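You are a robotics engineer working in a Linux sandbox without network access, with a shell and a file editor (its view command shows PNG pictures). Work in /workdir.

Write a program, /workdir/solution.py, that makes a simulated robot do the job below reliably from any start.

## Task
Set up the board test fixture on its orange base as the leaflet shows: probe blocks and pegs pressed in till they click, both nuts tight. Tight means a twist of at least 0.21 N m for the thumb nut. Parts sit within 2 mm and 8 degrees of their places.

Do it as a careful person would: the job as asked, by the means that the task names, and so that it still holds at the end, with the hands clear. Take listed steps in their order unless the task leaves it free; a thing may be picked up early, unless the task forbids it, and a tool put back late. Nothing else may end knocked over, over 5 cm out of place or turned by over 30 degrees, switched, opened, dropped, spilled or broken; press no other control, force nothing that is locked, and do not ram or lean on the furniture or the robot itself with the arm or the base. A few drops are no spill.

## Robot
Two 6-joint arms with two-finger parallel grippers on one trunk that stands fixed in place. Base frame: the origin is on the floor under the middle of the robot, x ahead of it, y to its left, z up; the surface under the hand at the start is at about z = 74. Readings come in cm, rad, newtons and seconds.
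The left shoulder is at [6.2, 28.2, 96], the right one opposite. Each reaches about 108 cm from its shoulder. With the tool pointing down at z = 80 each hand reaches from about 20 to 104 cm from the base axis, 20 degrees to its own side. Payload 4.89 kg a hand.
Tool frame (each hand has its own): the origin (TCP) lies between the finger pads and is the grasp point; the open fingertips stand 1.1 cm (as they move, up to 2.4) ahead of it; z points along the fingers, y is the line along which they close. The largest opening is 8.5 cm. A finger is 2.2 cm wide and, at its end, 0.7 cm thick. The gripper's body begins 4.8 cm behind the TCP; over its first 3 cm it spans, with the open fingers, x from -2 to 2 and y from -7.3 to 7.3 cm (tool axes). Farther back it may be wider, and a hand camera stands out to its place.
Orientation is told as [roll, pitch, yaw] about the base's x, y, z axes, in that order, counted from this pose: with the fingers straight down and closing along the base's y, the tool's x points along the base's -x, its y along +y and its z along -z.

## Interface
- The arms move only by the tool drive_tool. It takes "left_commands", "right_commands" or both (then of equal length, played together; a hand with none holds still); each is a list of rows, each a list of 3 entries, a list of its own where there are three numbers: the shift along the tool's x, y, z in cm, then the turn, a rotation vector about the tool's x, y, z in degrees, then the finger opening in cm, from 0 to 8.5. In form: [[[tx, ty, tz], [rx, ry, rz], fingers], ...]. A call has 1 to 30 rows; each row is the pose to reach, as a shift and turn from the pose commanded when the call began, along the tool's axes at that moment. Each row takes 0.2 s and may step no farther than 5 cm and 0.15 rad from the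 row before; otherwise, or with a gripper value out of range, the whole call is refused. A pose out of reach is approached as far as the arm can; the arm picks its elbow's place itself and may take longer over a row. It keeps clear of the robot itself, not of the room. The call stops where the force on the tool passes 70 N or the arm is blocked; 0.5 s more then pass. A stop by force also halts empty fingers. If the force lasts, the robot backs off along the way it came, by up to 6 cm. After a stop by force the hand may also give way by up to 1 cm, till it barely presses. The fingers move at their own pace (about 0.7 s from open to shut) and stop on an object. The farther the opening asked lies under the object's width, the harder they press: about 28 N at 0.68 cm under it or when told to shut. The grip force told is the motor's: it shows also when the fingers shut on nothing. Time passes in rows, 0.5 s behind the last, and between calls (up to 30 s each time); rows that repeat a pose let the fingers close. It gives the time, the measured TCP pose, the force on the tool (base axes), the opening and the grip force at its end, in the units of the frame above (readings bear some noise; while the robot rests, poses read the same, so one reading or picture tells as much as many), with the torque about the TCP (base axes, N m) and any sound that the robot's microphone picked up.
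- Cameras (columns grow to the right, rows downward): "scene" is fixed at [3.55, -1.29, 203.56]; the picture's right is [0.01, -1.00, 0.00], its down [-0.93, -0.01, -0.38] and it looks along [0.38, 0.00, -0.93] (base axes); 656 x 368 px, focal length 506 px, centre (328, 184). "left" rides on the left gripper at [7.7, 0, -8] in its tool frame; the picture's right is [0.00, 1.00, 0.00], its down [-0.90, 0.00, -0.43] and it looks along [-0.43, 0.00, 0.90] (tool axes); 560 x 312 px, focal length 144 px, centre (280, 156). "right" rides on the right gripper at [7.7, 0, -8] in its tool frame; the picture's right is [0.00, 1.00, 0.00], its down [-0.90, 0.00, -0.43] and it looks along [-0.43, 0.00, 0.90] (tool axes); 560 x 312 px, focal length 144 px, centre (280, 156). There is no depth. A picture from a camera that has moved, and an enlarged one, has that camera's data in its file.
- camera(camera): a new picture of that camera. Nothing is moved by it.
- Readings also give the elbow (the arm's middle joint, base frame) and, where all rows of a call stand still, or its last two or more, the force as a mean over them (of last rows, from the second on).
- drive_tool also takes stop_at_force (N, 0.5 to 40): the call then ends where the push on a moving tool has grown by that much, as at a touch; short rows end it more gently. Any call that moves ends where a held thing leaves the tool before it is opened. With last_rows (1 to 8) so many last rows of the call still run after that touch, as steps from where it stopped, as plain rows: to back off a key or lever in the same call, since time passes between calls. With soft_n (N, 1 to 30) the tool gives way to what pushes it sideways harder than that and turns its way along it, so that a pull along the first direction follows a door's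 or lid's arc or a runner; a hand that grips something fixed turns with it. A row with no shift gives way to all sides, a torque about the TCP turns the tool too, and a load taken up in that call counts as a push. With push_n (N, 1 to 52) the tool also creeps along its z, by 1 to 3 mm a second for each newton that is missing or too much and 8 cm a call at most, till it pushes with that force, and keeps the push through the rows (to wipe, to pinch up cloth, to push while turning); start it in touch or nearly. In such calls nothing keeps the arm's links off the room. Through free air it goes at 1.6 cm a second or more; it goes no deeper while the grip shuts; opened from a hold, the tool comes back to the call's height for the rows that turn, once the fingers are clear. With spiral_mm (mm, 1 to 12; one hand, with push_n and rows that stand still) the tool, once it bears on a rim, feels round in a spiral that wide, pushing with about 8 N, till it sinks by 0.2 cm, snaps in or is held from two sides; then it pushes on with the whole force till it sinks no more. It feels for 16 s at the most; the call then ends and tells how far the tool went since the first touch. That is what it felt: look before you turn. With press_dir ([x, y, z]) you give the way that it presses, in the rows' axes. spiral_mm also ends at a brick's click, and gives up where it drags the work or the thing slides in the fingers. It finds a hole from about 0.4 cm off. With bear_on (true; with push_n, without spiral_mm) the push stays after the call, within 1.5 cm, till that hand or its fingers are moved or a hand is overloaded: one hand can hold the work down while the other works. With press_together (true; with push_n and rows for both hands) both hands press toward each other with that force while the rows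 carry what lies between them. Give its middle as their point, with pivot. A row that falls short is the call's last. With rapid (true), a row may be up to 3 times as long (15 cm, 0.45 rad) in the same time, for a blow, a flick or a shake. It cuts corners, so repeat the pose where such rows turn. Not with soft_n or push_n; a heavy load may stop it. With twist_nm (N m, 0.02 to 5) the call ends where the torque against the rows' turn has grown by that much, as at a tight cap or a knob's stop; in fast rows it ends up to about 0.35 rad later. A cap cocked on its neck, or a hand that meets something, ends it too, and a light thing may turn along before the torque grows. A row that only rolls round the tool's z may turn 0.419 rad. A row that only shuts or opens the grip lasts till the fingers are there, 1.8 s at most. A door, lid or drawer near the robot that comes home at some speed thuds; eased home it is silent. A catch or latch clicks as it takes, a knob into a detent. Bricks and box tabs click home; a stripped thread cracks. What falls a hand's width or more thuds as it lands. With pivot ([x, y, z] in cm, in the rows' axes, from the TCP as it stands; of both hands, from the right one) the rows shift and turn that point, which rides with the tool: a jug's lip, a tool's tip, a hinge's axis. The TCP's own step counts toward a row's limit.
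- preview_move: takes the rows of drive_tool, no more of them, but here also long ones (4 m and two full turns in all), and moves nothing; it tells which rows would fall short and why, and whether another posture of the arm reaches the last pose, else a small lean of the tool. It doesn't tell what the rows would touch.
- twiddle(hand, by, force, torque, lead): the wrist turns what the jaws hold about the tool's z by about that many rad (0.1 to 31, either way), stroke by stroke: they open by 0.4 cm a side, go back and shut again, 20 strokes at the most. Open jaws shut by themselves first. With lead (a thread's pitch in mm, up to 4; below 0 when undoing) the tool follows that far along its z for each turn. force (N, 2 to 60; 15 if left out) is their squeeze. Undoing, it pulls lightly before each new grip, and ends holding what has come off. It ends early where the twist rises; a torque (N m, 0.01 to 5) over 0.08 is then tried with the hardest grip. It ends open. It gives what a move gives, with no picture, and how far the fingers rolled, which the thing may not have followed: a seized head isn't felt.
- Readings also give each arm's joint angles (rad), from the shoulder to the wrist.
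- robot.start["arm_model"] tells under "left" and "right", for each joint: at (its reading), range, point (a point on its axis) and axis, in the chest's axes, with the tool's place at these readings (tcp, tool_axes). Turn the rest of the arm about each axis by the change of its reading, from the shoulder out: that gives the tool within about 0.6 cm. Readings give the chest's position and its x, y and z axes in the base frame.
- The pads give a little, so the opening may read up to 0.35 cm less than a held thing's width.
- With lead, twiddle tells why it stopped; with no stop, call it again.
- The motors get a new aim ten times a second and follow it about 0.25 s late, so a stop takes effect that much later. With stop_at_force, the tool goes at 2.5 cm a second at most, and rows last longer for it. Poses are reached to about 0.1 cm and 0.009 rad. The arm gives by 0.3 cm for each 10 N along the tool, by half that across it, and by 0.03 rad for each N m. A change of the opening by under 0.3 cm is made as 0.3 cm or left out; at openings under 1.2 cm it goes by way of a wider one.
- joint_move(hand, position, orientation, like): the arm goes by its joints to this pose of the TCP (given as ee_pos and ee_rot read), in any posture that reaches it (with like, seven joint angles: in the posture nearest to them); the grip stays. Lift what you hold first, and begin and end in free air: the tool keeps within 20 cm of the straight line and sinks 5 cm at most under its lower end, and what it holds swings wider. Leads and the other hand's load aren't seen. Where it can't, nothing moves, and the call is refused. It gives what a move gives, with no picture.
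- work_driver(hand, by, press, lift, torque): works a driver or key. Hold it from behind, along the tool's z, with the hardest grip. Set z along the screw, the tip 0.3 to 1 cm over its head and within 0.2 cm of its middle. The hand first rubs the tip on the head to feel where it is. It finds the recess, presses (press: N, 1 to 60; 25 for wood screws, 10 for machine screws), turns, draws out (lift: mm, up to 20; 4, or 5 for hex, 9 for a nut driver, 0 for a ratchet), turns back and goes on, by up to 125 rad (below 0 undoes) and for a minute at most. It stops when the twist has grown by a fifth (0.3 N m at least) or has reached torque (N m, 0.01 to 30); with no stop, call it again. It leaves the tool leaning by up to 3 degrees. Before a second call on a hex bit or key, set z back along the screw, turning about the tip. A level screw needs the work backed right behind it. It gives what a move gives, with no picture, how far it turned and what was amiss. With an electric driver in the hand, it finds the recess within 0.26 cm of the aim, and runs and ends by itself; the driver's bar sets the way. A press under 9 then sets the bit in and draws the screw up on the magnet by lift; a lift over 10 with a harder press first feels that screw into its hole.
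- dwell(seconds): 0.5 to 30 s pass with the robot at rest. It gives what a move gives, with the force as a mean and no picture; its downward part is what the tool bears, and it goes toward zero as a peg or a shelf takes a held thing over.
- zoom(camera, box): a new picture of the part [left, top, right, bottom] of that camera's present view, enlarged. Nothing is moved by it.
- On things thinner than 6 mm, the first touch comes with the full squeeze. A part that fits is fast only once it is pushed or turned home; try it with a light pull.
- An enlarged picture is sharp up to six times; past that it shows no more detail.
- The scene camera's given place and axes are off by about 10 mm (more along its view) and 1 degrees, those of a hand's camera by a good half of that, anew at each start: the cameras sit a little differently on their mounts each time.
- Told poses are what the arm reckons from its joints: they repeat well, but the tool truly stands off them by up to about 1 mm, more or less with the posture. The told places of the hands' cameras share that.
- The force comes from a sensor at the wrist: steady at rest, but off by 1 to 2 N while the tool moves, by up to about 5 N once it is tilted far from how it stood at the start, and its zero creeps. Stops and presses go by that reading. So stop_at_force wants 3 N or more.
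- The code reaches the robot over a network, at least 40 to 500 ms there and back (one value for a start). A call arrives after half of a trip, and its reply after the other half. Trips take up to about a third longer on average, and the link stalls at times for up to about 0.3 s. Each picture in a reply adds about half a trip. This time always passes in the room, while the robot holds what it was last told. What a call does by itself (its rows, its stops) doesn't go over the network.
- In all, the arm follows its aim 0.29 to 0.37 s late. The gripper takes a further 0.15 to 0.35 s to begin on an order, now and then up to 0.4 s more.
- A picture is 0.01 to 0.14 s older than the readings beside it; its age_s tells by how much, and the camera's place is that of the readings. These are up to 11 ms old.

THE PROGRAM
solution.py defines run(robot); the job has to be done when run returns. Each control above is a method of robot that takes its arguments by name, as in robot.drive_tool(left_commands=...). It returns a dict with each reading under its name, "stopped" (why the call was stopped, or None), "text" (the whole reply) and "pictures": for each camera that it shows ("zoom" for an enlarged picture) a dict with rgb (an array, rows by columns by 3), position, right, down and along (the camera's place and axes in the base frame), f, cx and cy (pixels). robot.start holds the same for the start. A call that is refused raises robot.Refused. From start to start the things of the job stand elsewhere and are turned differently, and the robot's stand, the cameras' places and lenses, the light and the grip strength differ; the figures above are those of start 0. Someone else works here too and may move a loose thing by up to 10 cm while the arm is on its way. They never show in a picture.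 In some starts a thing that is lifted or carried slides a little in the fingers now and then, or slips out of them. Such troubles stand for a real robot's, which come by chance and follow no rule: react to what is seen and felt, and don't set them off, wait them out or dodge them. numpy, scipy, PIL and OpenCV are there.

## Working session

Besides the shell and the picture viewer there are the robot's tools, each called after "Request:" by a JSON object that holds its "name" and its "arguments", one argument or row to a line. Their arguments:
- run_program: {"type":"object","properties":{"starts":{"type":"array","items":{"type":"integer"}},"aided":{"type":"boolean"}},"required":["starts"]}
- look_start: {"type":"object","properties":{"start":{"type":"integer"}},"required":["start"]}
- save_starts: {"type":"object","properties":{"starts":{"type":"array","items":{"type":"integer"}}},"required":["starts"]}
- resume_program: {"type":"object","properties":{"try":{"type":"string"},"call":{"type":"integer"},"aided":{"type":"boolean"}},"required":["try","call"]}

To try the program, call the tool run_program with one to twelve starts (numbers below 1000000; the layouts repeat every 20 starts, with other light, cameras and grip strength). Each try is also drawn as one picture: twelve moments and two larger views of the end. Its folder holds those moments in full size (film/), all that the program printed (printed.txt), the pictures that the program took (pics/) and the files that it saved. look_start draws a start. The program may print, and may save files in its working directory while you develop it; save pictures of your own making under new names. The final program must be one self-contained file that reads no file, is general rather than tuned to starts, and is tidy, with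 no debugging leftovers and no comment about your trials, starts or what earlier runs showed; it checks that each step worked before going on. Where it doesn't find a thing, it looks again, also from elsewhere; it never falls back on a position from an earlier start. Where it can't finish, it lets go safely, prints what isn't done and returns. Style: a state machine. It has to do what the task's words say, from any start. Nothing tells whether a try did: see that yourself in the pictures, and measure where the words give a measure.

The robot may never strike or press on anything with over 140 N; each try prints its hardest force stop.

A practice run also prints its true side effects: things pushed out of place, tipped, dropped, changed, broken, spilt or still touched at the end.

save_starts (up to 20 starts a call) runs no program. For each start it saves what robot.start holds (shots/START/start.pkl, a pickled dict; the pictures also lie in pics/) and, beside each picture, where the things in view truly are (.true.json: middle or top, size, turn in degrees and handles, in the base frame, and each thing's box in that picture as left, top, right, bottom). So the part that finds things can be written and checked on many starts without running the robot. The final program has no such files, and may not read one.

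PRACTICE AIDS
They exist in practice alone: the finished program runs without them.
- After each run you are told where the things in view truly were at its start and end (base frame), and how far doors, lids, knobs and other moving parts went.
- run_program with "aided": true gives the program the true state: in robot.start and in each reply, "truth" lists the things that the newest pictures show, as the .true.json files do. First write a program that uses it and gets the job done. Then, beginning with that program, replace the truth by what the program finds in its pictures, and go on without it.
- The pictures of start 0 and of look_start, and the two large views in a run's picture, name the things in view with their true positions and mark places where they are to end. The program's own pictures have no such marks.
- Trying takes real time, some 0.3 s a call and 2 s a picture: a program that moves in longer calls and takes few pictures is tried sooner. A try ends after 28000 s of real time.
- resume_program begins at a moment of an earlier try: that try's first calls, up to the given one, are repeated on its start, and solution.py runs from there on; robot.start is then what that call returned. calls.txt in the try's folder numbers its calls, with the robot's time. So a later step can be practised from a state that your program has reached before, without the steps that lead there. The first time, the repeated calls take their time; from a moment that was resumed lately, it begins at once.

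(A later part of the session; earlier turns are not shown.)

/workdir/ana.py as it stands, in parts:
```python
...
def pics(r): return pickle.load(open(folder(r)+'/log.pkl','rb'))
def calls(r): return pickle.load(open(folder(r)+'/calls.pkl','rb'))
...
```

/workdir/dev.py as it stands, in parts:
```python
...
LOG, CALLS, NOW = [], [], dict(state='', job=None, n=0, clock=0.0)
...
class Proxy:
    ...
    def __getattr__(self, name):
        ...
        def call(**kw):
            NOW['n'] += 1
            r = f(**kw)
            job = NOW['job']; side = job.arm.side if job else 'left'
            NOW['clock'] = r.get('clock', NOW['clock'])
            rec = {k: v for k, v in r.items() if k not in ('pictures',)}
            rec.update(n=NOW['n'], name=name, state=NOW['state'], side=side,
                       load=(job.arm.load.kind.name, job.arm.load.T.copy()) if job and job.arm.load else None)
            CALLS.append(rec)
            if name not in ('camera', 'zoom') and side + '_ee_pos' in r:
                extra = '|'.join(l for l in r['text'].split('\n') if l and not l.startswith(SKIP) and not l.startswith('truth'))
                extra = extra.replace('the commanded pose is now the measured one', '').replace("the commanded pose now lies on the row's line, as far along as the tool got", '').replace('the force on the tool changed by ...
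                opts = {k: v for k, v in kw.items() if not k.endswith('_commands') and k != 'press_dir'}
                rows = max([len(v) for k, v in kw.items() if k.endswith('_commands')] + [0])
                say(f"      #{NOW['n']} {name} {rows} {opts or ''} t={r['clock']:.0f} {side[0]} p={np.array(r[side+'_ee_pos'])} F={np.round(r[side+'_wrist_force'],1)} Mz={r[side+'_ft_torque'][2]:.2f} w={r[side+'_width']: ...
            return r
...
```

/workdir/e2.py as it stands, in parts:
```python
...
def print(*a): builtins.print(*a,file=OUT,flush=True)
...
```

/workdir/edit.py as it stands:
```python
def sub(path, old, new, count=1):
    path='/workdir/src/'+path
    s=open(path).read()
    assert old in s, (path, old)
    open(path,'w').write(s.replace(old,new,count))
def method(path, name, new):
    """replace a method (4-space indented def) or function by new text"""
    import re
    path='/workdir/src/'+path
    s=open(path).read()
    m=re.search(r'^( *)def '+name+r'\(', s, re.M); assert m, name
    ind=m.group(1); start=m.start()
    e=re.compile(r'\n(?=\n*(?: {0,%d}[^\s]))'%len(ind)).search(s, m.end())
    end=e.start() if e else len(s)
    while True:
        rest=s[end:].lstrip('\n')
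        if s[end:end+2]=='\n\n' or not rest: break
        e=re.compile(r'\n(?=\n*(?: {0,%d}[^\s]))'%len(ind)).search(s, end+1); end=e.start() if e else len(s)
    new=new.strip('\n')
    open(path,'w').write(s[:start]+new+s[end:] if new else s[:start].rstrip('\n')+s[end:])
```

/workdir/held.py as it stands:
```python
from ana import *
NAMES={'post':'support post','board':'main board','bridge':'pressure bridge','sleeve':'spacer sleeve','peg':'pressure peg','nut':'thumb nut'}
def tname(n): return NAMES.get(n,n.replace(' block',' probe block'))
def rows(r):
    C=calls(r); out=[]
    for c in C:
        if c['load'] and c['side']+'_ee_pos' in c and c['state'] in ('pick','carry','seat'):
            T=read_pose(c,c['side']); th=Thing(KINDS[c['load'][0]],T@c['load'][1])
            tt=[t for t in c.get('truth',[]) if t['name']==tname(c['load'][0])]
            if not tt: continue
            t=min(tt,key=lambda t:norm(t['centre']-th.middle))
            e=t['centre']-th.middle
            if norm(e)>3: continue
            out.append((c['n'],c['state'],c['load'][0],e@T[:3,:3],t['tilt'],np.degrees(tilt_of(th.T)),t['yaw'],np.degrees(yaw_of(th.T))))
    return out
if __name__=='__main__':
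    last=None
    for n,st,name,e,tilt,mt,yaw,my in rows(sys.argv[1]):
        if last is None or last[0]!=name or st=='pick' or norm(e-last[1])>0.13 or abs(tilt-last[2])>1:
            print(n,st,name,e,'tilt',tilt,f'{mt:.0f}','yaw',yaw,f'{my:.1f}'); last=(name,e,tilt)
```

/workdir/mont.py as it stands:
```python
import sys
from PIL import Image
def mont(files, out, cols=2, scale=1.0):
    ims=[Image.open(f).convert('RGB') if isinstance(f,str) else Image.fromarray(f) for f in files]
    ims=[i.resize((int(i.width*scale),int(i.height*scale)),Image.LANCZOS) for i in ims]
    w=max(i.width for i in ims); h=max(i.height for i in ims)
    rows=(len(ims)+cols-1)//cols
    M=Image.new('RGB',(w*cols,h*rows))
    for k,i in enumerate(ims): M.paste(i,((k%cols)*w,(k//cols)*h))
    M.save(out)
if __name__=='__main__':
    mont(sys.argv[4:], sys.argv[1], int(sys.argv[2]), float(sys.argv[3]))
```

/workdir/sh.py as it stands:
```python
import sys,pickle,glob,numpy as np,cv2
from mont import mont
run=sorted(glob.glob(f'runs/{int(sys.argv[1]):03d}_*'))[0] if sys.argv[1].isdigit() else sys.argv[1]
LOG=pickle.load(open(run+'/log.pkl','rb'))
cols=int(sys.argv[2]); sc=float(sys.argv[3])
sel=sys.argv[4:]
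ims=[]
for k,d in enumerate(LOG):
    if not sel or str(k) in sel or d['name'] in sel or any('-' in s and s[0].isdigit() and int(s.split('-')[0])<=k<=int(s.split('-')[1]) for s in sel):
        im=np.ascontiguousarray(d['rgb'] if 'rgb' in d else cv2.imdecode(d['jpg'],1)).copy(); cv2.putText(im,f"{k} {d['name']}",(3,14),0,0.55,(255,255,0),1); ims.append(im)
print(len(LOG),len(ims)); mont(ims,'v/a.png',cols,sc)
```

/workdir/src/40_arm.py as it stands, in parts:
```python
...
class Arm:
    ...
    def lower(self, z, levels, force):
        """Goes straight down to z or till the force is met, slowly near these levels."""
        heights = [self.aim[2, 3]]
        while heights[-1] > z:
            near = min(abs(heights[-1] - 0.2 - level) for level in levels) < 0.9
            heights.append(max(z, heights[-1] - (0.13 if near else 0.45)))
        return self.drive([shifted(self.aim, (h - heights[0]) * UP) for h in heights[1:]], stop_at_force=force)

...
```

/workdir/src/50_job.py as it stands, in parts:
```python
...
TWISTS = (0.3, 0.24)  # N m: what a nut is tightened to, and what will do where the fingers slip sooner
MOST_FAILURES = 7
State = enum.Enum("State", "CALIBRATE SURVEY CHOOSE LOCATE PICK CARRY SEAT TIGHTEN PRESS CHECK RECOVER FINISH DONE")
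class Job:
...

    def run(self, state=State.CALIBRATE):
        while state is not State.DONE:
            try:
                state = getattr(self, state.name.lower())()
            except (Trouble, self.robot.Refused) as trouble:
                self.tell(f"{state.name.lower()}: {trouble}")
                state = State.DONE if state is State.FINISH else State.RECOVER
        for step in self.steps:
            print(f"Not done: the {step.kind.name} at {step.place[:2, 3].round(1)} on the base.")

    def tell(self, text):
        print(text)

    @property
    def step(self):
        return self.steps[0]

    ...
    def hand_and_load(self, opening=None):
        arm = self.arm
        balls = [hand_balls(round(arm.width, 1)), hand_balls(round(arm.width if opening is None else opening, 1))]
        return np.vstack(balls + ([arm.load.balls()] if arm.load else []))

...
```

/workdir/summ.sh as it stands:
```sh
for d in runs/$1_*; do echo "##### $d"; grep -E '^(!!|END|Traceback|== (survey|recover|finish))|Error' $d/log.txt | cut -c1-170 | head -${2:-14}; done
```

```bash
cd /workdir
python - <<'EOF'
from edit import *
method('50_job.py','run','''
    def run(self, state=State.CALIBRATE):
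        for turns_left in range(MOST_STATES, 0, -1):
            if turns_left == 1 or self.mishaps > MOST_MISHAPS:
                state = State.FINISH
            try:
                state = getattr(self, state.name.lower())()
            except (Trouble, self.robot.Refused) as trouble:
                self.tell(f"{state.name.lower()}: {trouble}")
                self.mishaps += 1
                state = State.DONE if state is State.FINISH else State.RECOVER
            if state is State.DONE:
                break
        for step in self.steps:
            print(f"Not done: the {step.kind.name} at {step.place[:2, 3].round(1)} on the base.")
''')
sub('50_job.py','MOST_FAILURES = 7','MOST_FAILURES, MOST_MISHAPS, MOST_STATES = 7, 25, 400')
sub('50_job.py','''        arm = self.arm
        self.mishaps += 1
''','''        arm = self.arm
''')
s=open('dev.py').read()
s=s.replace('''            NOW['n'] += 1
''','''            NOW['n'] += 1
            if NOW['n'] > 1500 or NOW['clock'] > 2600: raise KeyboardInterrupt
''')
open('dev.py','w').write(s)
EOF
rm -rf runs/020_start9/pics/*; head -c 200000 runs/020_start9/log.txt > /tmp/l9; cp /tmp/l9 runs/020_start9/log.txt
grep -n -B14 -A6 -m1 '!! locate' runs/020_start9/log.txt | cut -c1-330; grep -n -B8 -A6 -m1 '!! locate' runs/020_start2/log.txt | cut -c1-330
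```

```text
577-      #372 drive_tool 16 {'stop_at_force': 24} t=1006 r p=[52.14  7.18 87.17] F=[-0.1 -0.2 15.6] Mz=0.02 w=0.00 g=33 heard: snap
578-      #373 drive_tool 2  t=1007 r p=[52.06  7.07 90.78] F=[-0.7  0.  -0.9] Mz=0.00 w=0.00 g=34 
579-== check [peg 14] t=1007 cpu=33 call=373
580-      #374 drive_tool 1  t=1009 r p=[52.08  7.08 90.77] F=[-1.  -0.1 -1. ] Mz=0.00 w=2.99 g=0 
581-      #375 pic 86 right
582-    misfit: 0.07787790554967573 peg [52.12  7.12 84.72] yaw -90.1 tilt 0.0 score 0.40
583-== choose [peg 15] t=1009 cpu=33 call=375
584-    plan: True right peg at [53.37 40.05 74.56] tilt 30 w 1.4 open 2.6 cost 0.57 final True [55.32  7.12 84.8 ]
585-== locate [peg 15] t=1009 cpu=34 call=375
586-      #376 drive_tool 9  t=1012 r p=[54.37 32.85 86.88] F=[-0.9  0.3 -0.3] Mz=0.01 w=2.99 g=0 
587-      #377 pic 87 right
588-    refit: True peg [50.97 40.48 74.87] yaw -7.6 tilt 83.0 score 0.69
589-    plan: True right peg at [53.43 40.16 74.56] tilt 30 w 1.4 open 2.6 cost 0.37 final True [55.32  7.12 84.8 ]
590-      #378 drive_tool 10  t=1015 r p=[48.68 39.8  86.82] F=[-2.3 -0.7  0.1] Mz=0.14 w=2.60 g=0 
591:!! locate: the right arm fell short of its aim
592-== recover [peg 15] t=1015 cpu=35 call=378
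593-      #379 dwell 0 {'seconds': 1.0} t=1017 r p=[48.69 39.79 86.81] F=[-2.  -0.2  0.2] Mz=0.08 w=2.60 g=0 
594-      #380 drive_tool 1  t=1018 r p=[48.69 39.79 86.81] F=[-1.8 -0.5  0.2] Mz=0.12 w=2.60 g=0 
595-      #381 drive_tool 3  t=1019 r p=[48.37 39.87 87.12] F=[-1.3  0.5 -0.5] Mz=-0.01 w=2.60 g=0 
596-!! recover: the right arm fell short of its aim
597-== recover [peg 15] t=1019 cpu=35 call=381
554-== choose [peg 14] t=1029 cpu=33 call=358
555-    plan: True right peg at [36.06  4.49 74.56] tilt 30 w 1.4 open 2.6 cost 0.48 final True [64.44 -2.68 84.8 ]
556-== locate [peg 14] t=1029 cpu=33 call=358
557-      #359 drive_tool 7  t=1032 r p=[38.18 -2.53 86.9 ] F=[ 0.   0.3 -0.2] Mz=0.03 w=4.16 g=0 
558-      #360 pic 84 right
559-    refit: True peg [33.55  4.56 74.87] yaw -0.1 tilt 83.0 score 0.67
560-    plan: True right peg at [36.03  4.56 74.56] tilt 30 w 1.4 open 2.6 cost 0.37 final True [64.44 -2.68 84.8 ]
561-      #361 drive_tool 10  t=1036 r p=[30.32  4.55 81.49] F=[ 1.2 -0.7  1.3] Mz=0.13 w=2.56 g=0 
562:!! locate: the right arm fell short of its aim
563-== recover [peg 14] t=1036 cpu=34 call=361
564-      #362 dwell 0 {'seconds': 1.0} t=1037 r p=[30.32  4.55 81.5 ] F=[ 1.2 -0.8  1.5] Mz=0.14 w=2.56 g=0 
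565-      #363 drive_tool 1  t=1038 r p=[30.32  4.55 81.49] F=[ 1.  -0.8  1.2] Mz=0.14 w=2.56 g=0 
566-      #364 drive_tool 3  t=1040 r p=[27.46  4.46 83.62] F=[ 0.9 -1.   0.8] Mz=0.13 w=2.56 g=0 
567-== survey [peg 14] t=1040 cpu=34 call=364
568-      #365 drive_tool 4  t=1041 r p=[27.48  4.5  98.01] F=[ 0.7 -0.7  0.9] Mz=0.09 w=2.56 g=0 
```

```bash
cd /workdir && awk '/!! carry/{f=1} f' runs/020_start3/log.txt | grep -v ' pic ' | grep -v 'drive_tool [0-9]*  t' | cut -c1-200 | head -64; grep -h twiddle runs/020_start{4,6,11,2}/log.txt | cut -c7-250 | sed "s/'hand': //; s/'lead': 1.0, //; s/the twist at the wrist rose to the torque asked for/TW/" | awk '{$2="";$3="";print}' | cut -c1-190 | grep -v "'by': 12.0.*12.008"
```

```text
!! carry: the left arm was stopped: stopped in row 5 (left hand): the held thing left the tool; the commanded pose is now the measured one
== recover [nut 13] t=782 cpu=31 call=339
      #340 dwell 0 {'seconds': 1.0} t=784 l p=[ 38.06 -32.93  92.49] F=[ 0.1 -0.3  0.3] Mz=-0.03 w=0.00 g=19 
== survey [nut 13] t=786 cpu=31 call=342
    follow_base: True [62.01 -6.37 77.2 ] yaw 177.8 tilt 0.0
    take_stock: 
        tray [50.54 20.78 77.9 ] yaw -10.1 tilt 0.0 0.83
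        plate [ 48.84 -24.26  74.8 ] yaw 0.7 tilt 0.0 0.61
        nut [ 40.33 -36.59  75.4 ] yaw -5.7 tilt 0.0 0.75
        peg [66.05 34.99 74.87] yaw 167.7 tilt 83.0 0.71
        peg [57.5   2.06 74.87] yaw 120.9 tilt 83.0 0.70
        peg [65.36  9.82 74.87] yaw 175.1 tilt 83.0 0.69
        peg [69.45 52.26 74.87] yaw -116.6 tilt 83.0 0.31
== choose [nut 13] t=801 cpu=39 call=361
    plan: True left nut at [ 40.33 -36.59  74.7 ] tilt 0 w 2.8 open 4.0 cost 0.30 final True [52.82 -6.02 85.4 ]
== locate [nut 13] t=801 cpu=39 call=361
    refit: True nut [ 40.26 -36.53  75.4 ] yaw 9.3 tilt 0.0 score 0.64
    plan: True left nut at [ 40.26 -36.53  74.7 ] tilt 0 w 2.8 open 4.0 cost 0.06 final True [52.82 -6.02 85.4 ]
    refit: True nut [ 40.27 -36.64  75.05] yaw 16.7 tilt 1.8 score 0.59
== pick [nut 13] t=818 cpu=40 call=366
      #370 drive_tool 7 {'stop_at_force': 8} t=823 l p=[ 40.32 -36.57  76.34] F=[-0.9  0.3  2.5] Mz=-0.02 w=4.01 g=0 
== carry [nut 13] t=828 cpu=40 call=374
    follow_base: True [62.03 -6.35 77.2 ] yaw 177.9 tilt 0.0
== seat [nut 13] t=833 cpu=40 call=377
      #381 drive_tool 15 {'stop_at_force': 7} t=839 l p=[52.85 -6.   86.77] F=[0.6 0.1 0.5] Mz=0.01 w=2.79 g=24 
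== tighten [nut 13] t=839 cpu=40 call=381
      #382 twiddle 0 {'hand': 'left', 'by': 12.0, 'lead': 1.0, 'torque': 0.3, 'force': 15} t=861 l p=[52.87 -5.87 86.91] F=[ 0.  -0.4  0.5] Mz=-0.03 w=1.81 g=24 fingers rolled: 3.142|strokes: 2|stoppe
      #385 twiddle 0 {'hand': 'left', 'by': 12.0, 'lead': 1.0, 'torque': 0.3, 'force': 15} t=904 l p=[52.99 -6.   86.88] F=[-0.3 -0.3  0.4] Mz=-0.04 w=2.79 g=0 fingers rolled: 12.008|strokes: 5
      #387 twiddle 0 {'hand': 'left', 'by': 12.0, 'lead': 1.0, 'torque': 0.3, 'force': 15} t=949 l p=[52.88 -5.95 86.91] F=[-0.1 -0.7  0.4] Mz=-0.03 w=2.75 g=0 fingers rolled: 12.008|strokes: 5
      #389 twiddle 0 {'hand': 'left', 'by': 12.0, 'lead': 1.0, 'torque': 0.3, 'force': 15} t=995 l p=[52.95 -5.92 86.93] F=[-0.7 -0.5  0. ] Mz=-0.03 w=2.75 g=0 fingers rolled: 12.008|strokes: 5
      #391 twiddle 0 {'hand': 'left', 'by': 5.0, 'lead': 1.0, 'torque': 0.3, 'force': 60} t=1020 l p=[52.8  -6.02 86.9 ] F=[-0.4 -0.7  0.3] Mz=-0.04 w=2.75 g=0 fingers rolled: 4.992|strokes: 3
      #395 twiddle 0 {'hand': 'left', 'by': 5.0, 'lead': 1.0, 'torque': 0.3, 'force': 60} t=1046 l p=[52.84 -6.02 86.89] F=[-0.9  0.   0.1] Mz=-0.01 w=2.79 g=0 fingers rolled: 4.992|strokes: 3
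      #397 twiddle 0 {'hand': 'left', 'by': 5.0, 'lead': 1.0, 'torque': 0.24, 'force': 60} t=1069 l p=[52.91 -5.96 86.95] F=[0.  0.1 0.6] Mz=-0.04 w=2.75 g=0 fingers rolled: 4.992|strokes: 3
      #399 twiddle 0 {'hand': 'left', 'by': 5.0, 'lead': 1.0, 'torque': 0.24, 'force': 60} t=1099 l p=[52.87 -6.06 86.98] F=[ 0.  -0.2  0.4] Mz=-0.03 w=2.79 g=0 fingers rolled: 4.992|strokes: 3
      #401 twiddle 0 {'hand': 'left', 'by': 5.0, 'lead': 1.0, 'torque': 0.24, 'force': 60} t=1123 l p=[52.84 -6.04 86.98] F=[-0.2 -0.3  0.3] Mz=-0.03 w=2.75 g=0 fingers rolled: 4.992|strokes: 3
== check [nut 13] t=1128 cpu=40 call=403
    misfit: 0.3568737165443721 nut [52.78 -6.05 84.45] yaw 177.9 tilt 0.0 score 0.59
    misfit: 0.4267312388625664 nut [52.81 -6.05 84.38] yaw 177.9 tilt 0.0 score 0.65
!! The nut isn't home yet.
== tighten [nut 13] t=1130 cpu=41 call=406
      #411 twiddle 0 {'hand': 'left', 'by': 12.0, 'lead': 1.0, 'torque': 0.3, 'force': 15} t=1178 l p=[52.84 -5.98 85.84] F=[-0.1 -0.4  0.4] Mz=-0.03 w=4.20 g=0 fingers rolled: 12.008|strokes: 5
      #415 twiddle 0 {'hand': 'left', 'by': 12.0, 'lead': 1.0, 'torque': 0.3, 'force': 15} t=1226 l p=[52.9  -6.01 86.03] F=[-0.3 -0.8  0.5] Mz=-0.03 w=4.20 g=0 fingers rolled: 12.008|strokes: 5
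      #417 twiddle 0 {'hand': 'left', 'by': 12.0, 'lead': 1.0, 'torque': 0.3, 'force': 15} t=1274 l p=[52.84 -6.   86.09] F=[-0.4 -0.8  0.2] Mz=-0.02 w=4.20 g=0 fingers rolled: 12.008|strokes: 5
      #421 twiddle 0 {'hand': 'left', 'by': 5.0, 'lead': 1.0, 'torque': 0.3, 'force': 60} t=1300 l p=[52.84 -5.97 86.1 ] F=[ 0.  -0.4  0.2] Mz=-0.02 w=4.20 g=0 fingers rolled: 4.992|strokes: 3
      #424 twiddle 0 {'hand': 'left', 'by': 5.0, 'lead': 1.0, 'torque': 0.3, 'force': 60} t=1325 l p=[52.85 -5.99 86.09] F=[ 0.3 -0.4  0.8] Mz=-0.01 w=4.16 g=0 fingers rolled: 4.992|strokes: 3
      #426 twiddle 0 {'hand': 'left', 'by': 5.0, 'lead': 1.0, 'torque': 0.3, 'force': 60} t=1350 l p=[52.82 -6.02 86.07] F=[-0.6 -0.2  0.6] Mz=-0.02 w=4.20 g=0 fingers rolled: 4.992|strokes: 3
      #428 twiddle 0 {'hand': 'left', 'by': 5.0, 'lead': 1.0, 'torque': 0.24, 'force': 60} t=1374 l p=[52.84 -6.02 86.08] F=[-0.1 -0.4  0.7] Mz=-0.03 w=4.16 g=0 fingers rolled: 4.992|strokes: 3
      #430 twiddle 0 {'hand': 'left', 'by': 5.0, 'lead': 1.0, 'torque': 0.24, 'force': 60} t=1398 l p=[52.84 -6.   86.07] F=[ 0.3 -0.3  0.5] Mz=-0.01 w=4.20 g=0 fingers rolled: 4.992|strokes: 3
== check [nut 13] t=1403 cpu=41 call=432
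    misfit: 0.34364205589947905 nut [52.79 -6.12 84.48] yaw 177.9 tilt 0.0 score 0.61
    misfit: 0.3314852058608332 nut [52.78 -6.13 84.49] yaw 178.0 tilt 0.0 score 0.65
!! The nut isn't home yet.
== tighten [nut 13] t=1405 cpu=41 call=435
      #438 twiddle 0 {'hand': 'left', 'by': 12.0, 'lead': 1.0, 'torque': 0.3, 'force': 15} t=1450 l p=[52.8  -6.07 85.85] F=[-0.1 -0.5  0.3] Mz=-0.02 w=4.16 g=0 fingers rolled: 12.008|strokes: 5
      #440 twiddle 0 {'hand': 'left', 'by': 12.0, 'lead': 1.0, 'torque': 0.3, 'force': 15} t=1497 l p=[52.91 -6.   86.01] F=[-0.5 -0.4  0.3] Mz=-0.01 w=4.16 g=0 fingers rolled: 12.008|strokes: 5
      #444 twiddle 0 {'hand': 'left', 'by': 12.0, 'lead': 1.0, 'torque': 0.3, 'force': 15} t=1545 l p=[52.98 -6.01 86.  ] F=[-0.4 -0.2  0.4] Mz=0.00 w=4.16 g=0 fingers rolled: 12.008|strokes: 5
      #446 twiddle 0 {'hand': 'left', 'by': 5.0, 'lead': 1.0, 'torque': 0.3, 'force': 60} t=1570 l p=[52.83 -6.04 85.99] F=[ 0.1 -0.2  0.7] Mz=-0.02 w=4.16 g=0 fingers rolled: 4.992|strokes: 3
      #448 twiddle 0 {'hand': 'left', 'by': 5.0, 'lead': 1.0, 'torque': 0.3, 'force': 60} t=1593 l p=[52.85 -6.01 86.05] F=[-0.9  0.3  0.8] Mz=-0.02 w=4.20 g=0 fingers rolled: 4.992|strokes: 3
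      #450 twiddle 0 {'hand': 'left', 'by': 5.0, 'lead': 1.0, 'torque': 0.3, 'force': 60} t=1617 l p=[52.85 -6.   86.04] F=[ 0.  -0.1  0.7] Mz=-0.01 w=4.16 g=0 fingers rolled: 4.992|strokes: 3
      #452 twiddle 0 {'hand': 'left', 'by': 5.0, 'lead': 1.0, 'torque': 0.24, 'force': 60} t=1641 l p=[52.91 -6.   86.08] F=[-0.2  0.   0.5] Mz=-0.02 w=4.20 g=0 fingers rolled: 4.992|strokes: 3
      #456 twiddle 0 {'hand': 'left', 'by': 5.0, 'lead': 1.0, 'torque': 0.24, 'force': 60} t=1667 l p=[52.8  -6.03 86.05] F=[-0.1  0.3  0.5] Mz=-0.01 w=4.16 g=0 fingers rolled: 4.992|strokes: 3
== check [nut 13] t=1672 cpu=41 call=458
    misfit: 0.3723450901156178 nut [52.74 -6.08 84.44] yaw 177.9 tilt 0.0 score 0.61
    misfit: 0.3615211095437731 nut [52.74 -6.07 84.45] yaw 178.0 tilt 0.0 score 0.62
#317   {'right', 'by': 5.0, 'torque': 0.3, 'force': 60} t=679 r p=[68.64 7.23 85.99] F=[ 0.5 -0.2 -0.6] Mz=0.01 w=4.16 g=0 fingers rolled: 4.992|strokes: 5
#319   {'right', 'by': 5.0, 'torque': 0.3, 'force': 60} t=737 r p=[68.64 7.2 85.79] F=[ 0.5 -0.1 -0.5] Mz=0.02 w=4.23 g=0 fingers rolled: 4.73|strokes: 7|stopped: the twist at the wrist rose
#321   {'right', 'by': 1.5, 'torque': 0.3, 'force': 60} t=758 r p=[68.67 7.22 86.01] F=[ 0.5 -0.1 0. ] Mz=0.02 w=4.16 g=0 fingers rolled: 0.942|strokes: 2|stopped: the twist at the wrist ros
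#345   {'right', 'by': 5.0, 'torque': 0.3, 'force': 60} t=971 r p=[ 68.67 -11.19 86.25] F=[ 0.3 0.2 -0.5] Mz=0.02 w=4.21 g=0 fingers rolled: 4.992|strokes: 6
#349   {'right', 'by': 5.0, 'torque': 0.3, 'force': 60} t=994 r p=[ 68.68 -11.32 86.28] F=[ 0.3 -0.2 -0.4] Mz=0.01 w=4.16 g=0 fingers rolled: 0.942|strokes: 2|stopped: the twist at the wrist
#351   {'right', 'by': 1.5, 'torque': 0.3, 'force': 60} t=1014 r p=[ 68.73 -11.19 86.23] F=[ 0.5 -0.1 -0.3] Mz=0.02 w=4.21 g=0 fingers rolled: 1.501|strokes: 3
#353   {'right', 'by': 5.0, 'torque': 0.3, 'force': 60} t=1063 r p=[ 68.68 -11.21 86.2 ] F=[ 0.3 -0.4 -0.3] Mz=0.03 w=4.21 g=0 fingers rolled: 4.992|strokes: 5
#355   {'right', 'by': 5.0, 'torque': 0.24, 'force': 60} t=1080 r p=[ 68.67 -11.2 86.18] F=[ 0.2 -0.7 -0.3] Mz=0.02 w=4.16 g=0 fingers rolled: 0.349|strokes: 2|stopped: the twist at the wris
#357   {'right', 'by': 1.5, 'torque': 0.24, 'force': 60} t=1098 r p=[ 68.68 -11.18 86.18] F=[ 0.9 0.2 -0.6] Mz=0.02 w=4.16 g=0 fingers rolled: 0.349|strokes: 2|stopped: the twist at the wris
#307   {'right', 'by': 5.0, 'torque': 0.3, 'force': 60} t=752 r p=[68.42 2.34 86.33] F=[-0.3 0. 0.3] Mz=0.00 w=4.16 g=0 fingers rolled: 1.815|strokes: 3|stopped: the twist at the wrist rose 
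#309   {'right', 'by': 1.5, 'torque': 0.3, 'force': 60} t=778 r p=[68.45 2.37 86.4 ] F=[ 0. -0.3 0.4] Mz=0.00 w=4.16 g=0 fingers rolled: 0.0|strokes: 2|stopped: TW
#335   {'right', 'by': 5.0, 'torque': 0.3, 'force': 60} t=1000 r p=[ 68.68 -16.06 86.14] F=[-0.2 0. 0.5] Mz=0.00 w=4.16 g=0 fingers rolled: 1.833|strokes: 3|stopped: the twist at the wrist r
#337   {'right', 'by': 1.5, 'torque': 0.3, 'force': 60} t=1020 r p=[ 68.67 -16.13 86.16] F=[0.3 0.1 0.4] Mz=0.01 w=4.16 g=0 fingers rolled: 0.349|strokes: 2|stopped: the twist at the wrist r
#320   {'left', 'by': 5.0, 'torque': 0.3, 'force': 60} t=674 l p=[53.74 17.25 86.34] F=[-0.3 0.1 0.5] Mz=-0.01 w=4.16 g=0 fingers rolled: 4.992|strokes: 4
#322   {'left', 'by': 5.0, 'torque': 0.3, 'force': 60} t=690 l p=[53.65 17.14 86.37] F=[-0.1 0.1 -0.1] Mz=-0.01 w=4.16 g=0 fingers rolled: 0.017|strokes: 2|stopped: the twist at the wrist ro
#325   {'left', 'by': 1.5, 'torque': 0.3, 'force': 60} t=705 l p=[53.65 17.22 86.4 ] F=[ 0.2 -0.1 0.3] Mz=-0.01 w=4.16 g=0 fingers rolled: 0.0|strokes: 2|stopped: TW
#352   {'left', 'by': 5.0, 'torque': 0.3, 'force': 60} t=917 l p=[53.63 -1.19 86.26] F=[0.3 0. 0. ] Mz=-0.01 w=4.16 g=0 fingers rolled: 1.92|strokes: 3|stopped: TW
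#354   {'left', 'by': 1.5, 'torque': 0.3, 'force': 60} t=935 l p=[53.62 -1.17 86.27] F=[-0.1 0. 0.2] Mz=0.00 w=4.16 g=0 fingers rolled: 0.017|strokes: 2|stopped: the twist at the wrist rose 
#315   {'right', 'by': 5.0, 'torque': 0.3, 'force': 60} t=680 r p=[69.61 -4.9 86.09] F=[ 0.1 -0.4 -0.5] Mz=0.01 w=4.16 g=0 fingers rolled: 1.833|strokes: 4|stopped: the twist at the wrist ro
#318   {'right', 'by': 1.5, 'torque': 0.3, 'force': 60} t=696 r p=[69.41 -4.86 86.11] F=[ 0. -0.1 -0.2] Mz=0.00 w=4.16 g=0 fingers rolled: 0.017|strokes: 2|stopped: the twist at the wrist ro
#347   {'right', 'by': 5.0, 'torque': 0.3, 'force': 60} t=919 r p=[51.35 -3.1 86.26] F=[-0.2 -0.3 -0.7] Mz=0.00 w=4.16 g=0 fingers rolled: 1.78|strokes: 4|stopped: the twist at the wrist ros
#349   {'right', 'by': 1.5, 'torque': 0.3, 'force': 60} t=940 r p=[51.35 -3.02 86.29] F=[-0.2 -0.1 -0.7] Mz=0.01 w=4.20 g=0 fingers rolled: 1.501|strokes: 3
#351   {'right', 'by': 5.0, 'torque': 0.3, 'force': 60} t=988 r p=[51.39 -3.08 86.26] F=[-0.7 0.2 -0.4] Mz=0.02 w=4.20 g=0 fingers rolled: 4.992|strokes: 6
#354   {'right', 'by': 5.0, 'torque': 0.3, 'force': 60} t=1009 r p=[51.2 -3.19 86.28] F=[-0.5 0.1 -0.5] Mz=0.02 w=4.16 g=0 fingers rolled: 0.489|strokes: 2|stopped: the twist at the wrist ro
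#356   {'right', 'by': 1.5, 'torque': 0.3, 'force': 60} t=1028 r p=[51.25 -3.09 86.27] F=[-0.3 0.3 -0.3] Mz=0.02 w=4.16 g=0 fingers rolled: 0.96|strokes: 2|stopped: the twist at the wrist ro
```

```bash
cd /workdir && grep -E '#(33[0-9]|38[2-4]) ' runs/020_start3/log.txt | cut -c7-420; for s in 2 3 4 6 11 9; do echo start $s $(grep -o 'w=2.7. g=[0-9]*' runs/020_start$s/log.txt | sort | uniq -c | sort -rn | head -2); done; sed -i 's#def folder(r): .*#def folder(r): return sorted(glob.glob(f"runs/{int(str(r).split(chr(95))[0]):03d}_start"+(str(r).split(chr(95))[1] if chr(95) in str(r) else "*")))[0]#' ana.py; sed -i 's#^run=.*#from ana import folder; run=folder(sys.argv[1])#' sh.py; python - <<'EOF'
from ana import *
L=pics('20_3'); print([(k,d['name'],d['n']) for k,d in enumerate(L) if d['n']>325 and d['name']!='survey'][:14])
EOF
for s in 2 3 4 6 11; do echo == $s; python held.py 20_$s | awk '$2!="pick" || /board|peg|bridge/'; done
```

```text
#330 drive_tool 22  t=772 l p=[ 39.93 -25.56  86.81] F=[-0.4 -0.5  0.8] Mz=-0.02 w=2.17 g=0 
#331 pic 79 left
#332 drive_tool 5  t=774 l p=[ 38.11 -32.91  80.27] F=[-0.7  0.2  0.3] Mz=-0.06 w=3.95 g=0 
#333 pic 80 left
#334 drive_tool 1  t=775 l p=[ 38.11 -32.9   79.71] F=[-0.1 -0.3  1.2] Mz=-0.05 w=3.95 g=0 
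#335 drive_tool 7 {'stop_at_force': 8} t=777 l p=[ 38.05 -32.92  76.63] F=[-0.5 -0.3  1. ] Mz=-0.03 w=3.95 g=0 
#336 drive_tool 1  t=778 l p=[ 38.05 -32.92  76.62] F=[-0.3 -0.1  0.6] Mz=-0.03 w=3.95 g=0 
#337 drive_tool 1  t=779 l p=[ 38.05 -32.92  76.63] F=[-0.4 -0.2  0.7] Mz=-0.04 w=2.68 g=24 
#338 drive_tool 5  t=781 l p=[ 38.04 -32.87  78.17] F=[-0.2 -0.2 -0.2] Mz=-0.05 w=2.68 g=24 
#339 drive_tool 13  t=782 l p=[ 38.06 -32.93  92.5 ] F=[0.  0.1 0.6] Mz=-0.05 w=0.00 g=19 heard: thud|stopped in row 5 (left hand): the held thing left the tool; 
#382 twiddle 0 {'hand': 'left', 'by': 12.0, 'lead': 1.0, 'torque': 0.3, 'force': 15} t=861 l p=[52.87 -5.87 86.91] F=[ 0.  -0.4  0.5] Mz=-0.03 w=1.81 g=24 fingers rolled: 3.142|strokes: 2|stopped: the grip shut on nothing
#383 drive_tool 1  t=862 l p=[52.76 -5.97 86.91] F=[ 0.1 -0.1 -0.2] Mz=-0.02 w=1.84 g=0 
#384 drive_tool 1  t=863 l p=[52.87 -5.97 86.91] F=[-0.1 -0.1  0.4] Mz=-0.03 w=1.84 g=0 
start 2 6 w=2.79 g=26 6 w=2.73 g=26
start 3 14 w=2.75 g=0 7 w=2.79 g=24
start 4 10 w=2.71 g=23 3 w=2.71 g=22
start 6 1 w=2.76 g=27
start 11 7 w=2.76 g=29 1 w=2.76 g=28
start 9 10 w=2.79 g=43 3 w=2.73 g=0
[(78, 'check', 328), (79, 'locate', 331), (80, 'locate', 333), (93, 'locate', 364), (94, 'locate', 366), (95, 'carry', 376), (96, 'check', 404), (97, 'check', 406), (98, 'check', 433), (99, 'check', 435), (100, 'check', 459), (101, 'check', 461), (102, 'check', 485), (103, 'check', 487)]
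== 2
59 carry red block [-0.13  0.02  0.03] tilt 5 0 yaw 175.0 -5.4
66 seat red block [-0.09 -0.05  0.04] tilt 3 0 yaw 174.0 -5.9
78 carry yellow block [-0.08  0.03  0.09] tilt 5 0 yaw 174.0 -5.3
99 carry blue block [-0.17 -0.03  0.08] tilt 5 0 yaw 175.0 -5.2
104 seat blue block [-0.22 -0.02  0.1 ] tilt 3 1 yaw 174.0 -5.7
219 pick board [-0.1  -0.05  0.05] tilt 10 10 yaw 85.0 84.7
220 carry board [-0.05  0.03  0.04] tilt 1 0 yaw 175.0 174.5
277 pick bridge [-0.03  0.04  0.04] tilt 0 0 yaw -92.0 87.8
393 pick peg [ 0.08  0.08 -0.03] tilt 86 83 yaw -25.0 7.8
394 carry peg [0.08 0.1  0.02] tilt 48 45 yaw 36.0 39.4
396 carry peg [0.05 0.09 0.  ] tilt 4 0 yaw 37.0 39.2
398 seat peg [0.05 0.01 0.07] tilt 2 0 yaw 36.0 39.2
418 pick peg [ 0.01 -0.15  0.23] tilt 87 82 yaw 15.0 -29.5
419 carry peg [-0.04 -0.1   0.14] tilt 51 45 yaw -33.0 -35.9
421 carry peg [-0.01 -0.1   0.13] tilt 6 0 yaw -33.0 -35.3
424 seat peg [-0.06  0.04  0.18] tilt 4 0 yaw -29.0 -35.8
426 seat peg [-0.05 -0.02  0.04] tilt 3 0 yaw -28.0 -35.3
== 3
58 carry red block [-0.13  0.04  0.26] tilt 0 0 yaw 178.0 -2.0
77 carry yellow block [-0.15  0.1  -0.04] tilt 1 0 yaw 178.0 -2.1
101 seat blue block [-0.09  0.05 -0.02] tilt 3 2 yaw 178.0 -2.0
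121 seat green block [-0.15  0.07 -0.04] tilt 2 2 yaw 178.0 -1.9
135 carry post [-0.18  0.08  0.17] tilt 4 0 yaw -102.0 88.0
140 seat post [-0.15  0.09  0.13] tilt 1 0 yaw -103.0 88.0
155 carry post [-0.15  0.06  0.27] tilt 4 0 yaw -120.0 73.0
160 seat post [-0.23  0.02  0.23] tilt 1 1 yaw -121.0 73.1
195 carry post [-0.12  0.03  0.11] tilt 4 0 yaw -113.0 72.7
200 seat post [-0.17  0.11  0.12] tilt 0 0 yaw -113.0 72.7
217 pick board [-0.05  0.03  0.1 ] tilt 9 9 yaw 145.0 144.8
218 carry board [-0.03  0.01  0.  ] tilt 0 0 yaw 178.0 177.8
225 seat board [-0.06  0.05  0.12] tilt 0 0 yaw 178.0 177.9
280 pick bridge [ 0.07 -0.    0.04] tilt 0 0 yaw -95.0 85.1
== 4
60 carry red block [-0.01  0.02  0.21] tilt 1 0 yaw -90.0 90.1
179 carry post [ 0.09 -0.05  0.14] tilt 0 0 yaw -103.0 74.8
199 carry post [-0.01  0.01  0.14] tilt 1 0 yaw -117.0 75.3
217 pick board [ 0.07  0.02 -0.02] tilt 0 0 yaw 166.0 165.9
226 seat board [0.01 0.07 0.11] tilt 0 0 yaw -90.0 -89.8
262 carry sleeve [0.06 0.03 0.04] tilt 135 45 yaw -145.0 -164.8
264 carry sleeve [-0.    0.02  0.02] tilt 180 0 yaw -150.0 -164.6
281 pick bridge [-0.03  0.04 -0.01] tilt 0 0 yaw -96.0 83.8
368 pick peg [ 0.28 -0.05 -0.01] tilt 83 83 yaw -173.0 -112.7
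369 carry peg [ 0.22 -0.05 -0.03] tilt 45 45 yaw -138.0 -120.1
371 carry peg [ 0.17 -0.05 -0.01] tilt 2 0 yaw -133.0 -120.3
376 seat peg [0.18 0.   0.06] tilt 0 0 yaw -133.0 -119.9
396 pick peg [ 0.04 -0.04  0.09] tilt 85 83 yaw 62.0 -13.7
397 carry peg [-0.   -0.02 -0.01] tilt 47 45 yaw 44.0 29.7
399 carry peg [ 0.09 -0.03  0.03] tilt 2 0 yaw 40.0 29.7
405 seat peg [ 0.12 -0.1  -0.02] tilt 0 0 yaw 40.0 29.8
448 pick peg [ 0.09 -0.   -0.09] tilt 83 83 yaw 80.0 37.7
463 pick peg [ 0.02 -0.06 -0.02] tilt 83 83 yaw 105.0 42.8
464 carry peg [ 0.08 -0.02 -0.07] tilt 45 45 yaw 61.0 44.6
466 carry peg [ 0.18 -0.03 -0.08] tilt 0 0 yaw 56.0 44.8
== 6
96 carry blue block [-0.05 -0.11 -0.02] tilt 0 0 yaw -90.0 89.9
216 pick board [ 0.01 -0.04  0.04] tilt 14 14 yaw 13.0 12.9
217 carry board [-0.19  0.    0.04] tilt 1 0 yaw -90.0 -90.0
241 seat sleeve [-0.11  0.03  0.01] tilt 0 0 yaw -179.0 0.2
275 pick bridge [-0.04  0.05  0.03] tilt 0 0 yaw -90.0 89.7
350 pick peg [ 0.03 -0.   -0.17] tilt 83 83 yaw -173.0 -116.3
351 carry peg [-0.02  0.12 -0.07] tilt 46 45 yaw -132.0 -119.2
353 carry peg [0.11 0.08 0.01] tilt 1 0 yaw -128.0 -119.1
358 seat peg [-0.04  0.    0.14] tilt 0 1 yaw -128.0 -118.9
375 pick peg [-0.06  0.03 -0.14] tilt 83 83 yaw -136.0 -106.9
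376 carry peg [-0.02  0.13 -0.1 ] tilt 45 45 yaw -169.0 -164.0
378 carry peg [ 0.09  0.08 -0.03] tilt 1 0 yaw 177.0 -179.2
383 seat peg [-0.02  0.28 -0.05] tilt 0 0 yaw 176.0 -179.6
401 pick peg [-0.1  -0.1  -0.02] tilt 85 83 yaw -52.0 -35.2
402 carry peg [-0.01 -0.14 -0.02] tilt 47 45 yaw -17.0 -14.5
404 carry peg [ 0.04 -0.08 -0.1 ] tilt 2 0 yaw -16.0 -14.2
409 seat peg [ 0.1  -0.14 -0.1 ] tilt 0 0 yaw -16.0 -13.7
== 11
84 seat yellow block [ 0.03  0.06 -0.04] tilt 2 2 yaw -90.0 90.5
85 seat yellow block [ 0.02  0.03 -0.04] tilt 0 0 yaw -90.0 89.9
106 seat blue block [-0.02  0.05 -0.07] tilt 2 2 yaw -90.0 89.8
127 seat green block [ 0.08  0.06 -0.06] tilt 2 2 yaw -90.0 90.4
220 pick board [0.01 0.06 0.04] tilt 32 32 yaw -100.0 -100.7
221 carry board [0.09 0.03 0.02] tilt 1 0 yaw -90.0 -89.9
229 seat board [ 0.02 -0.    0.15] tilt 0 0 yaw -90.0 -89.4
285 pick bridge [ 0.06  0.01 -0.02] tilt 0 0 yaw -94.0 85.3
290 seat bridge [0.05 0.04 0.01] tilt 3 0 yaw -90.0 90.2
291 seat bridge [-0.13  0.01 -0.21] tilt 0 1 yaw -90.0 89.0
365 pick peg [ 0.04 -0.01 -0.1 ] tilt 84 83 yaw 151.0 111.3
366 carry peg [ 0.08  0.02 -0.06] tilt 46 45 yaw 112.0 104.5
368 carry peg [ 0.03 -0.04 -0.04] tilt 1 0 yaw 110.0 104.7
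392 pick peg [-0.09 -0.08 -0.05] tilt 83 83 yaw -140.0 165.1
393 carry peg [-0.07 -0.06 -0.16] tilt 60 60 yaw 78.0 59.2
395 carry peg [-0.02 -0.02 -0.07] tilt 1 0 yaw 69.0 59.5
416 pick peg [ 0.01 -0.01  0.01] tilt 83 82 yaw -35.0 22.6
417 carry peg [-0.04 -0.03  0.05] tilt 85 83 yaw -60.0 -0.1
421 seat peg [-0.04 -0.04  0.02] tilt 83 83 yaw -60.0 -0.5
433 pick peg [ 0.   -0.06 -0.03] tilt 83 83 yaw -60.0 1.2
434 carry peg [ 0.   -0.04 -0.  ] tilt 46 45 yaw -16.0 -0.2
436 carry peg [ 0.01 -0.03  0.06] tilt 1 0 yaw -12.0 -0.9
```

```bash
cd /workdir && python sh.py 20_3 3 0.9 77-80 93-97
```

```text
110 9
```

View /workdir/v/a.png

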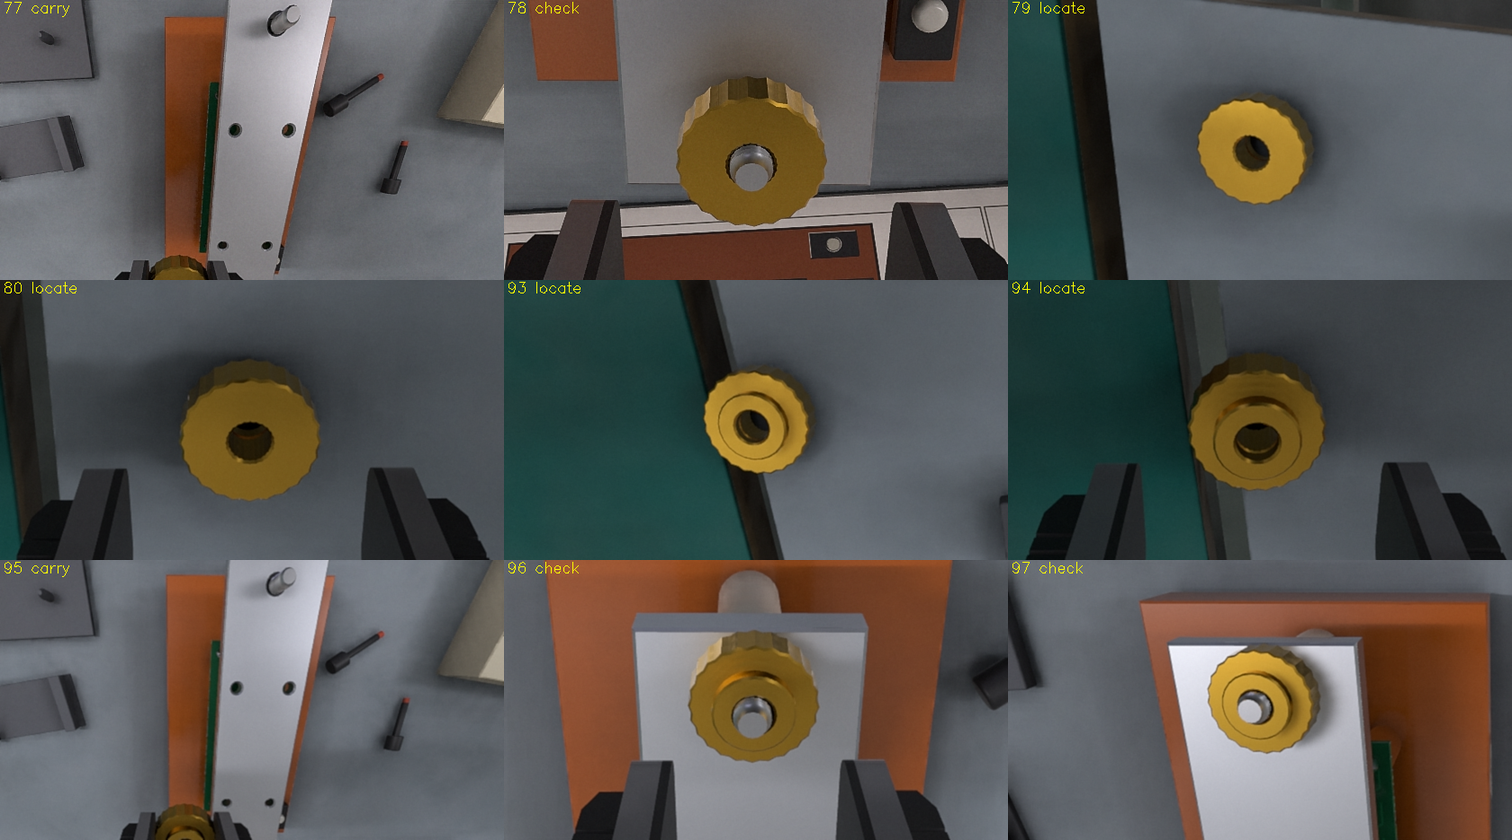

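```bash
cd /workdir && python - <<'EOF'
from ana import *
C=calls('20_2')
c=[c for c in C if c['n']==361][0]; print(c['text'][:900])
print(grep:=None)
L=pics('20_2'); print([(k,d['n']) for k,d in enumerate(L) if d['name']=='locate' and d['n']>420])
EOF
awk '/== choose \[peg 16\]/{f=1} f' runs/020_start2/log.txt | grep -v ' pic ' | grep -v 'drive_tool [0-9]*  t.*w=[0-9.]* g=0 $' | cut -c1-170 | head -36; sed -n 8,22p runs/018_start0/log.txt | cut -c1-420; cat x9.py | head -30
```

```text
clock: 1035.8
left_ee_pos: [37.74, 49.88, 104.1]
left_ee_rot: [0.003, -0.006, 0.003]
left_wrist_force: [-0.1, 0.2, 0.0]
left_ft_torque: [-0.02, -0.01, -0.02]
left_width: 2.16
left_grasp_force: 0.1
left_joint angles: [-0.667, -0.466, 0.0, 2.183, 1.723, 1.571, -0.663]
left_elbow: [-8.6, 29.7, 134.0]
right_ee_pos: [30.32, 4.55, 81.49]
right_ee_rot: [0.004, -0.929, -0.002]
right_wrist_force: [1.2, -0.7, 1.3]
right_ft_torque: [0.09, 0.2, 0.13]
right_width: 2.56
right_grasp_force: 0.1
right_joint angles: [1.175, 0.667, 0.0, 2.225, 3.37, 2.402, 0.962]
right_elbow: [15.5, -17.49, 129.41]
right hand out of reach, approached as far as the arm can: row 10 (row 10: the arm would meet the robot's body; short by 2.8 cm and 0.0 rad)
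right joints allow a turn about the tool's z of: [0.0, 0.0]
chest position: [-0.01, -0.02, 96.01]
chest axes: [[1.0, 0.0, 0.0], [0.0, 1.0, 0.0], [0.0, 0.0, 1.0]]
None
[(105, 438), (118, 460), (131, 486), (144, 512), (157, 534), (170, 560), (183, 586), (184, 588), (185, 602), (186, 604)]
== choose [peg 16] t=1159 cpu=43 call=435
    plan: True left peg at [ 44.19 -12.18  74.56] tilt 30 w 1.4 open 2.6 cost 1.47 final True [56.47 -2.   84.8 ]
== locate [peg 16] t=1159 cpu=44 call=435
    refit: False peg [ 41.71 -12.12  74.87] yaw -1.3 tilt 83.0 score 0.31
!! The peg is not where it was seen; looking again.
== survey [peg 16] t=1170 cpu=44 call=438
    follow_base: True [60.33 -4.   77.2 ] yaw 174.4 tilt 0.0
    take_stock: 
        tray [53.78 13.3  77.9 ] yaw -6.3 tilt 0.0 0.88
        plate [ 46.36 -29.17  74.8 ] yaw -27.1 tilt 0.0 0.72
        peg [41.38 10.36 74.87] yaw 113.9 tilt 83.0 0.71
        peg [33.51  4.53 74.87] yaw -0.3 tilt 83.0 0.69
== choose [peg 16] t=1185 cpu=51 call=457
    plan: True right peg at [36.    4.52 74.56] tilt 30 w 1.4 open 2.6 cost 0.43 final True [56.47 -2.01 84.8 ]
== locate [peg 16] t=1185 cpu=52 call=457
    refit: True peg [33.54  4.55 74.87] yaw -0.0 tilt 83.0 score 0.66
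    plan: True right peg at [36.03  4.55 74.56] tilt 30 w 1.4 open 2.6 cost 0.37 final True [56.47 -2.01 84.8 ]
!! locate: the right arm fell short of its aim
== recover [peg 16] t=1202 cpu=53 call=461
      #462 dwell 0 {'seconds': 1.0} t=1204 r p=[30.3   4.53 81.47] F=[ 1.  -1.   1.6] Mz=0.16 w=2.60 g=0 
== survey [peg 16] t=1206 cpu=53 call=464
    follow_base: True [60.32 -4.04 77.2 ] yaw 174.3 tilt 0.0
    take_stock: 
        tray [53.82 13.2  77.9 ] yaw -6.0 tilt 0.0 0.81
        plate [ 46.36 -29.19  74.8 ] yaw -27.1 tilt 0.0 0.67
        peg [41.38 10.35 74.87] yaw 113.7 tilt 83.0 0.72
        peg [33.56  4.5  74.87] yaw 0.3 tilt 83.0 0.65
== choose [peg 16] t=1223 cpu=60 call=483
    plan: True right peg at [36.04  4.52 74.56] tilt 30 w 1.4 open 2.6 cost 0.46 final True [56.47 -2.04 84.8 ]
== locate [peg 16] t=1223 cpu=60 call=483
    refit: True peg [33.55  4.58 74.87] yaw -0.4 tilt 83.0 score 0.66
    plan: True right peg at [36.03  4.57 74.56] tilt 30 w 1.4 open 2.6 cost 0.37 final True [56.47 -2.04 84.8 ]
!! locate: the right arm fell short of its aim
== recover [peg 16] t=1240 cpu=61 call=487
      #488 dwell 0 {'seconds': 1.0} t=1241 r p=[30.36  4.62 81.54] F=[ 0.6 -1.7  1.2] Mz=0.23 w=2.60 g=0 
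== survey [peg 16] t=1244 cpu=61 call=490
(95, -30, 76) 0 (0, 0) [ 0.  0. -1.] None {'stopped': None, 'text': 'left hand would fall short: row 8, 9, 10, 11, 12, 13, 14, 15, 16, 17 (row 8: joint 3 at its end (1 is at the shoulder); short by 3.5 cm and 0.0 rad; no clear posture reaches the last pose from here)', 'left hand would fall short': 'row 8, 9, 10, 11, 12, 13, 14, 15, 16, 17 (row 8: joint 3 at its end (1 is at the shoulder); short by 3.5 cm and 0.0 rad
(60, 0, 76) 3.1 (0, 0) [ 0.  0. -1.] (np.float64(0.33), array([ 60.   ,   0.   , 100.205,   5.2  ])) {'stopped': None, 'text': 'left hand would fall short: row 23, 24, 25, 26, 27 (row 23: joint 6 at its end (1 is at the shoulder); short by 0.1 cm and 0.506 rad; another posture of the arm reaches the last pose)', 'left hand would fall short': 'row 23, 24, 25, 26, 27 (row 23: joint 6 at its end (1 is at the shoulder); 
(80, 0, 76) 0 (0, 0.8) [-0.717  0.    -0.697] None {'stopped': None, 'text': 'left hand would fall short: row 5, 6, 7, 8, 9, 10, 11 (row 5: joint 3 at its end (1 is at the shoulder); short by 0.7 cm and 0.017 rad; no clear posture reaches the last pose from here)', 'left hand would fall short': 'row 5, 6, 7, 8, 9, 10, 11 (row 5: joint 3 at its end (1 is at the shoulder); short by 0.7 cm and 0.017 rad; no clear postur
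def go(robot):
    L,R=Arm(robot,'left'),Arm(robot,'right')
    go_together({L:pose((55,10,100),hand_turn(0)),R:pose((38,-50,104),hand_turn(0))})
    st(R,'park')
    for p,yaw,lean in (((40,0,76),0,(0,-0.8)),((38,0,76),0,(0,-0.8)),((38,-10,76),0,(0,-0.8)),((36,10,76),1.5,(0,0)),((45,-25,76),0,(0.8,0)),((45,-30,76),0,(-0.8,0)),((95,-30,76),0,(0,0)),((60,0,76),3.1,(0,0)),((80,0,76),0,(0,0.8))):
        T=pose(p,hand_turn(yaw,lean)); path=L.path([shifted(T,(0,0,15)),T]); path=path[::-1][::max(1,math.ceil(len(path)/30))][::-1]
        r=robot.preview_move(left_commands=L.rows(path,[3]*len(path)))
        po=L.posture(T)
        say(p,yaw,lean,T[:3,2],None if po is None else (round(po[1],2),po[2][0]),{k:v for k,v in r.items() if not k.startswith(('left_','right_','chest'))})
```

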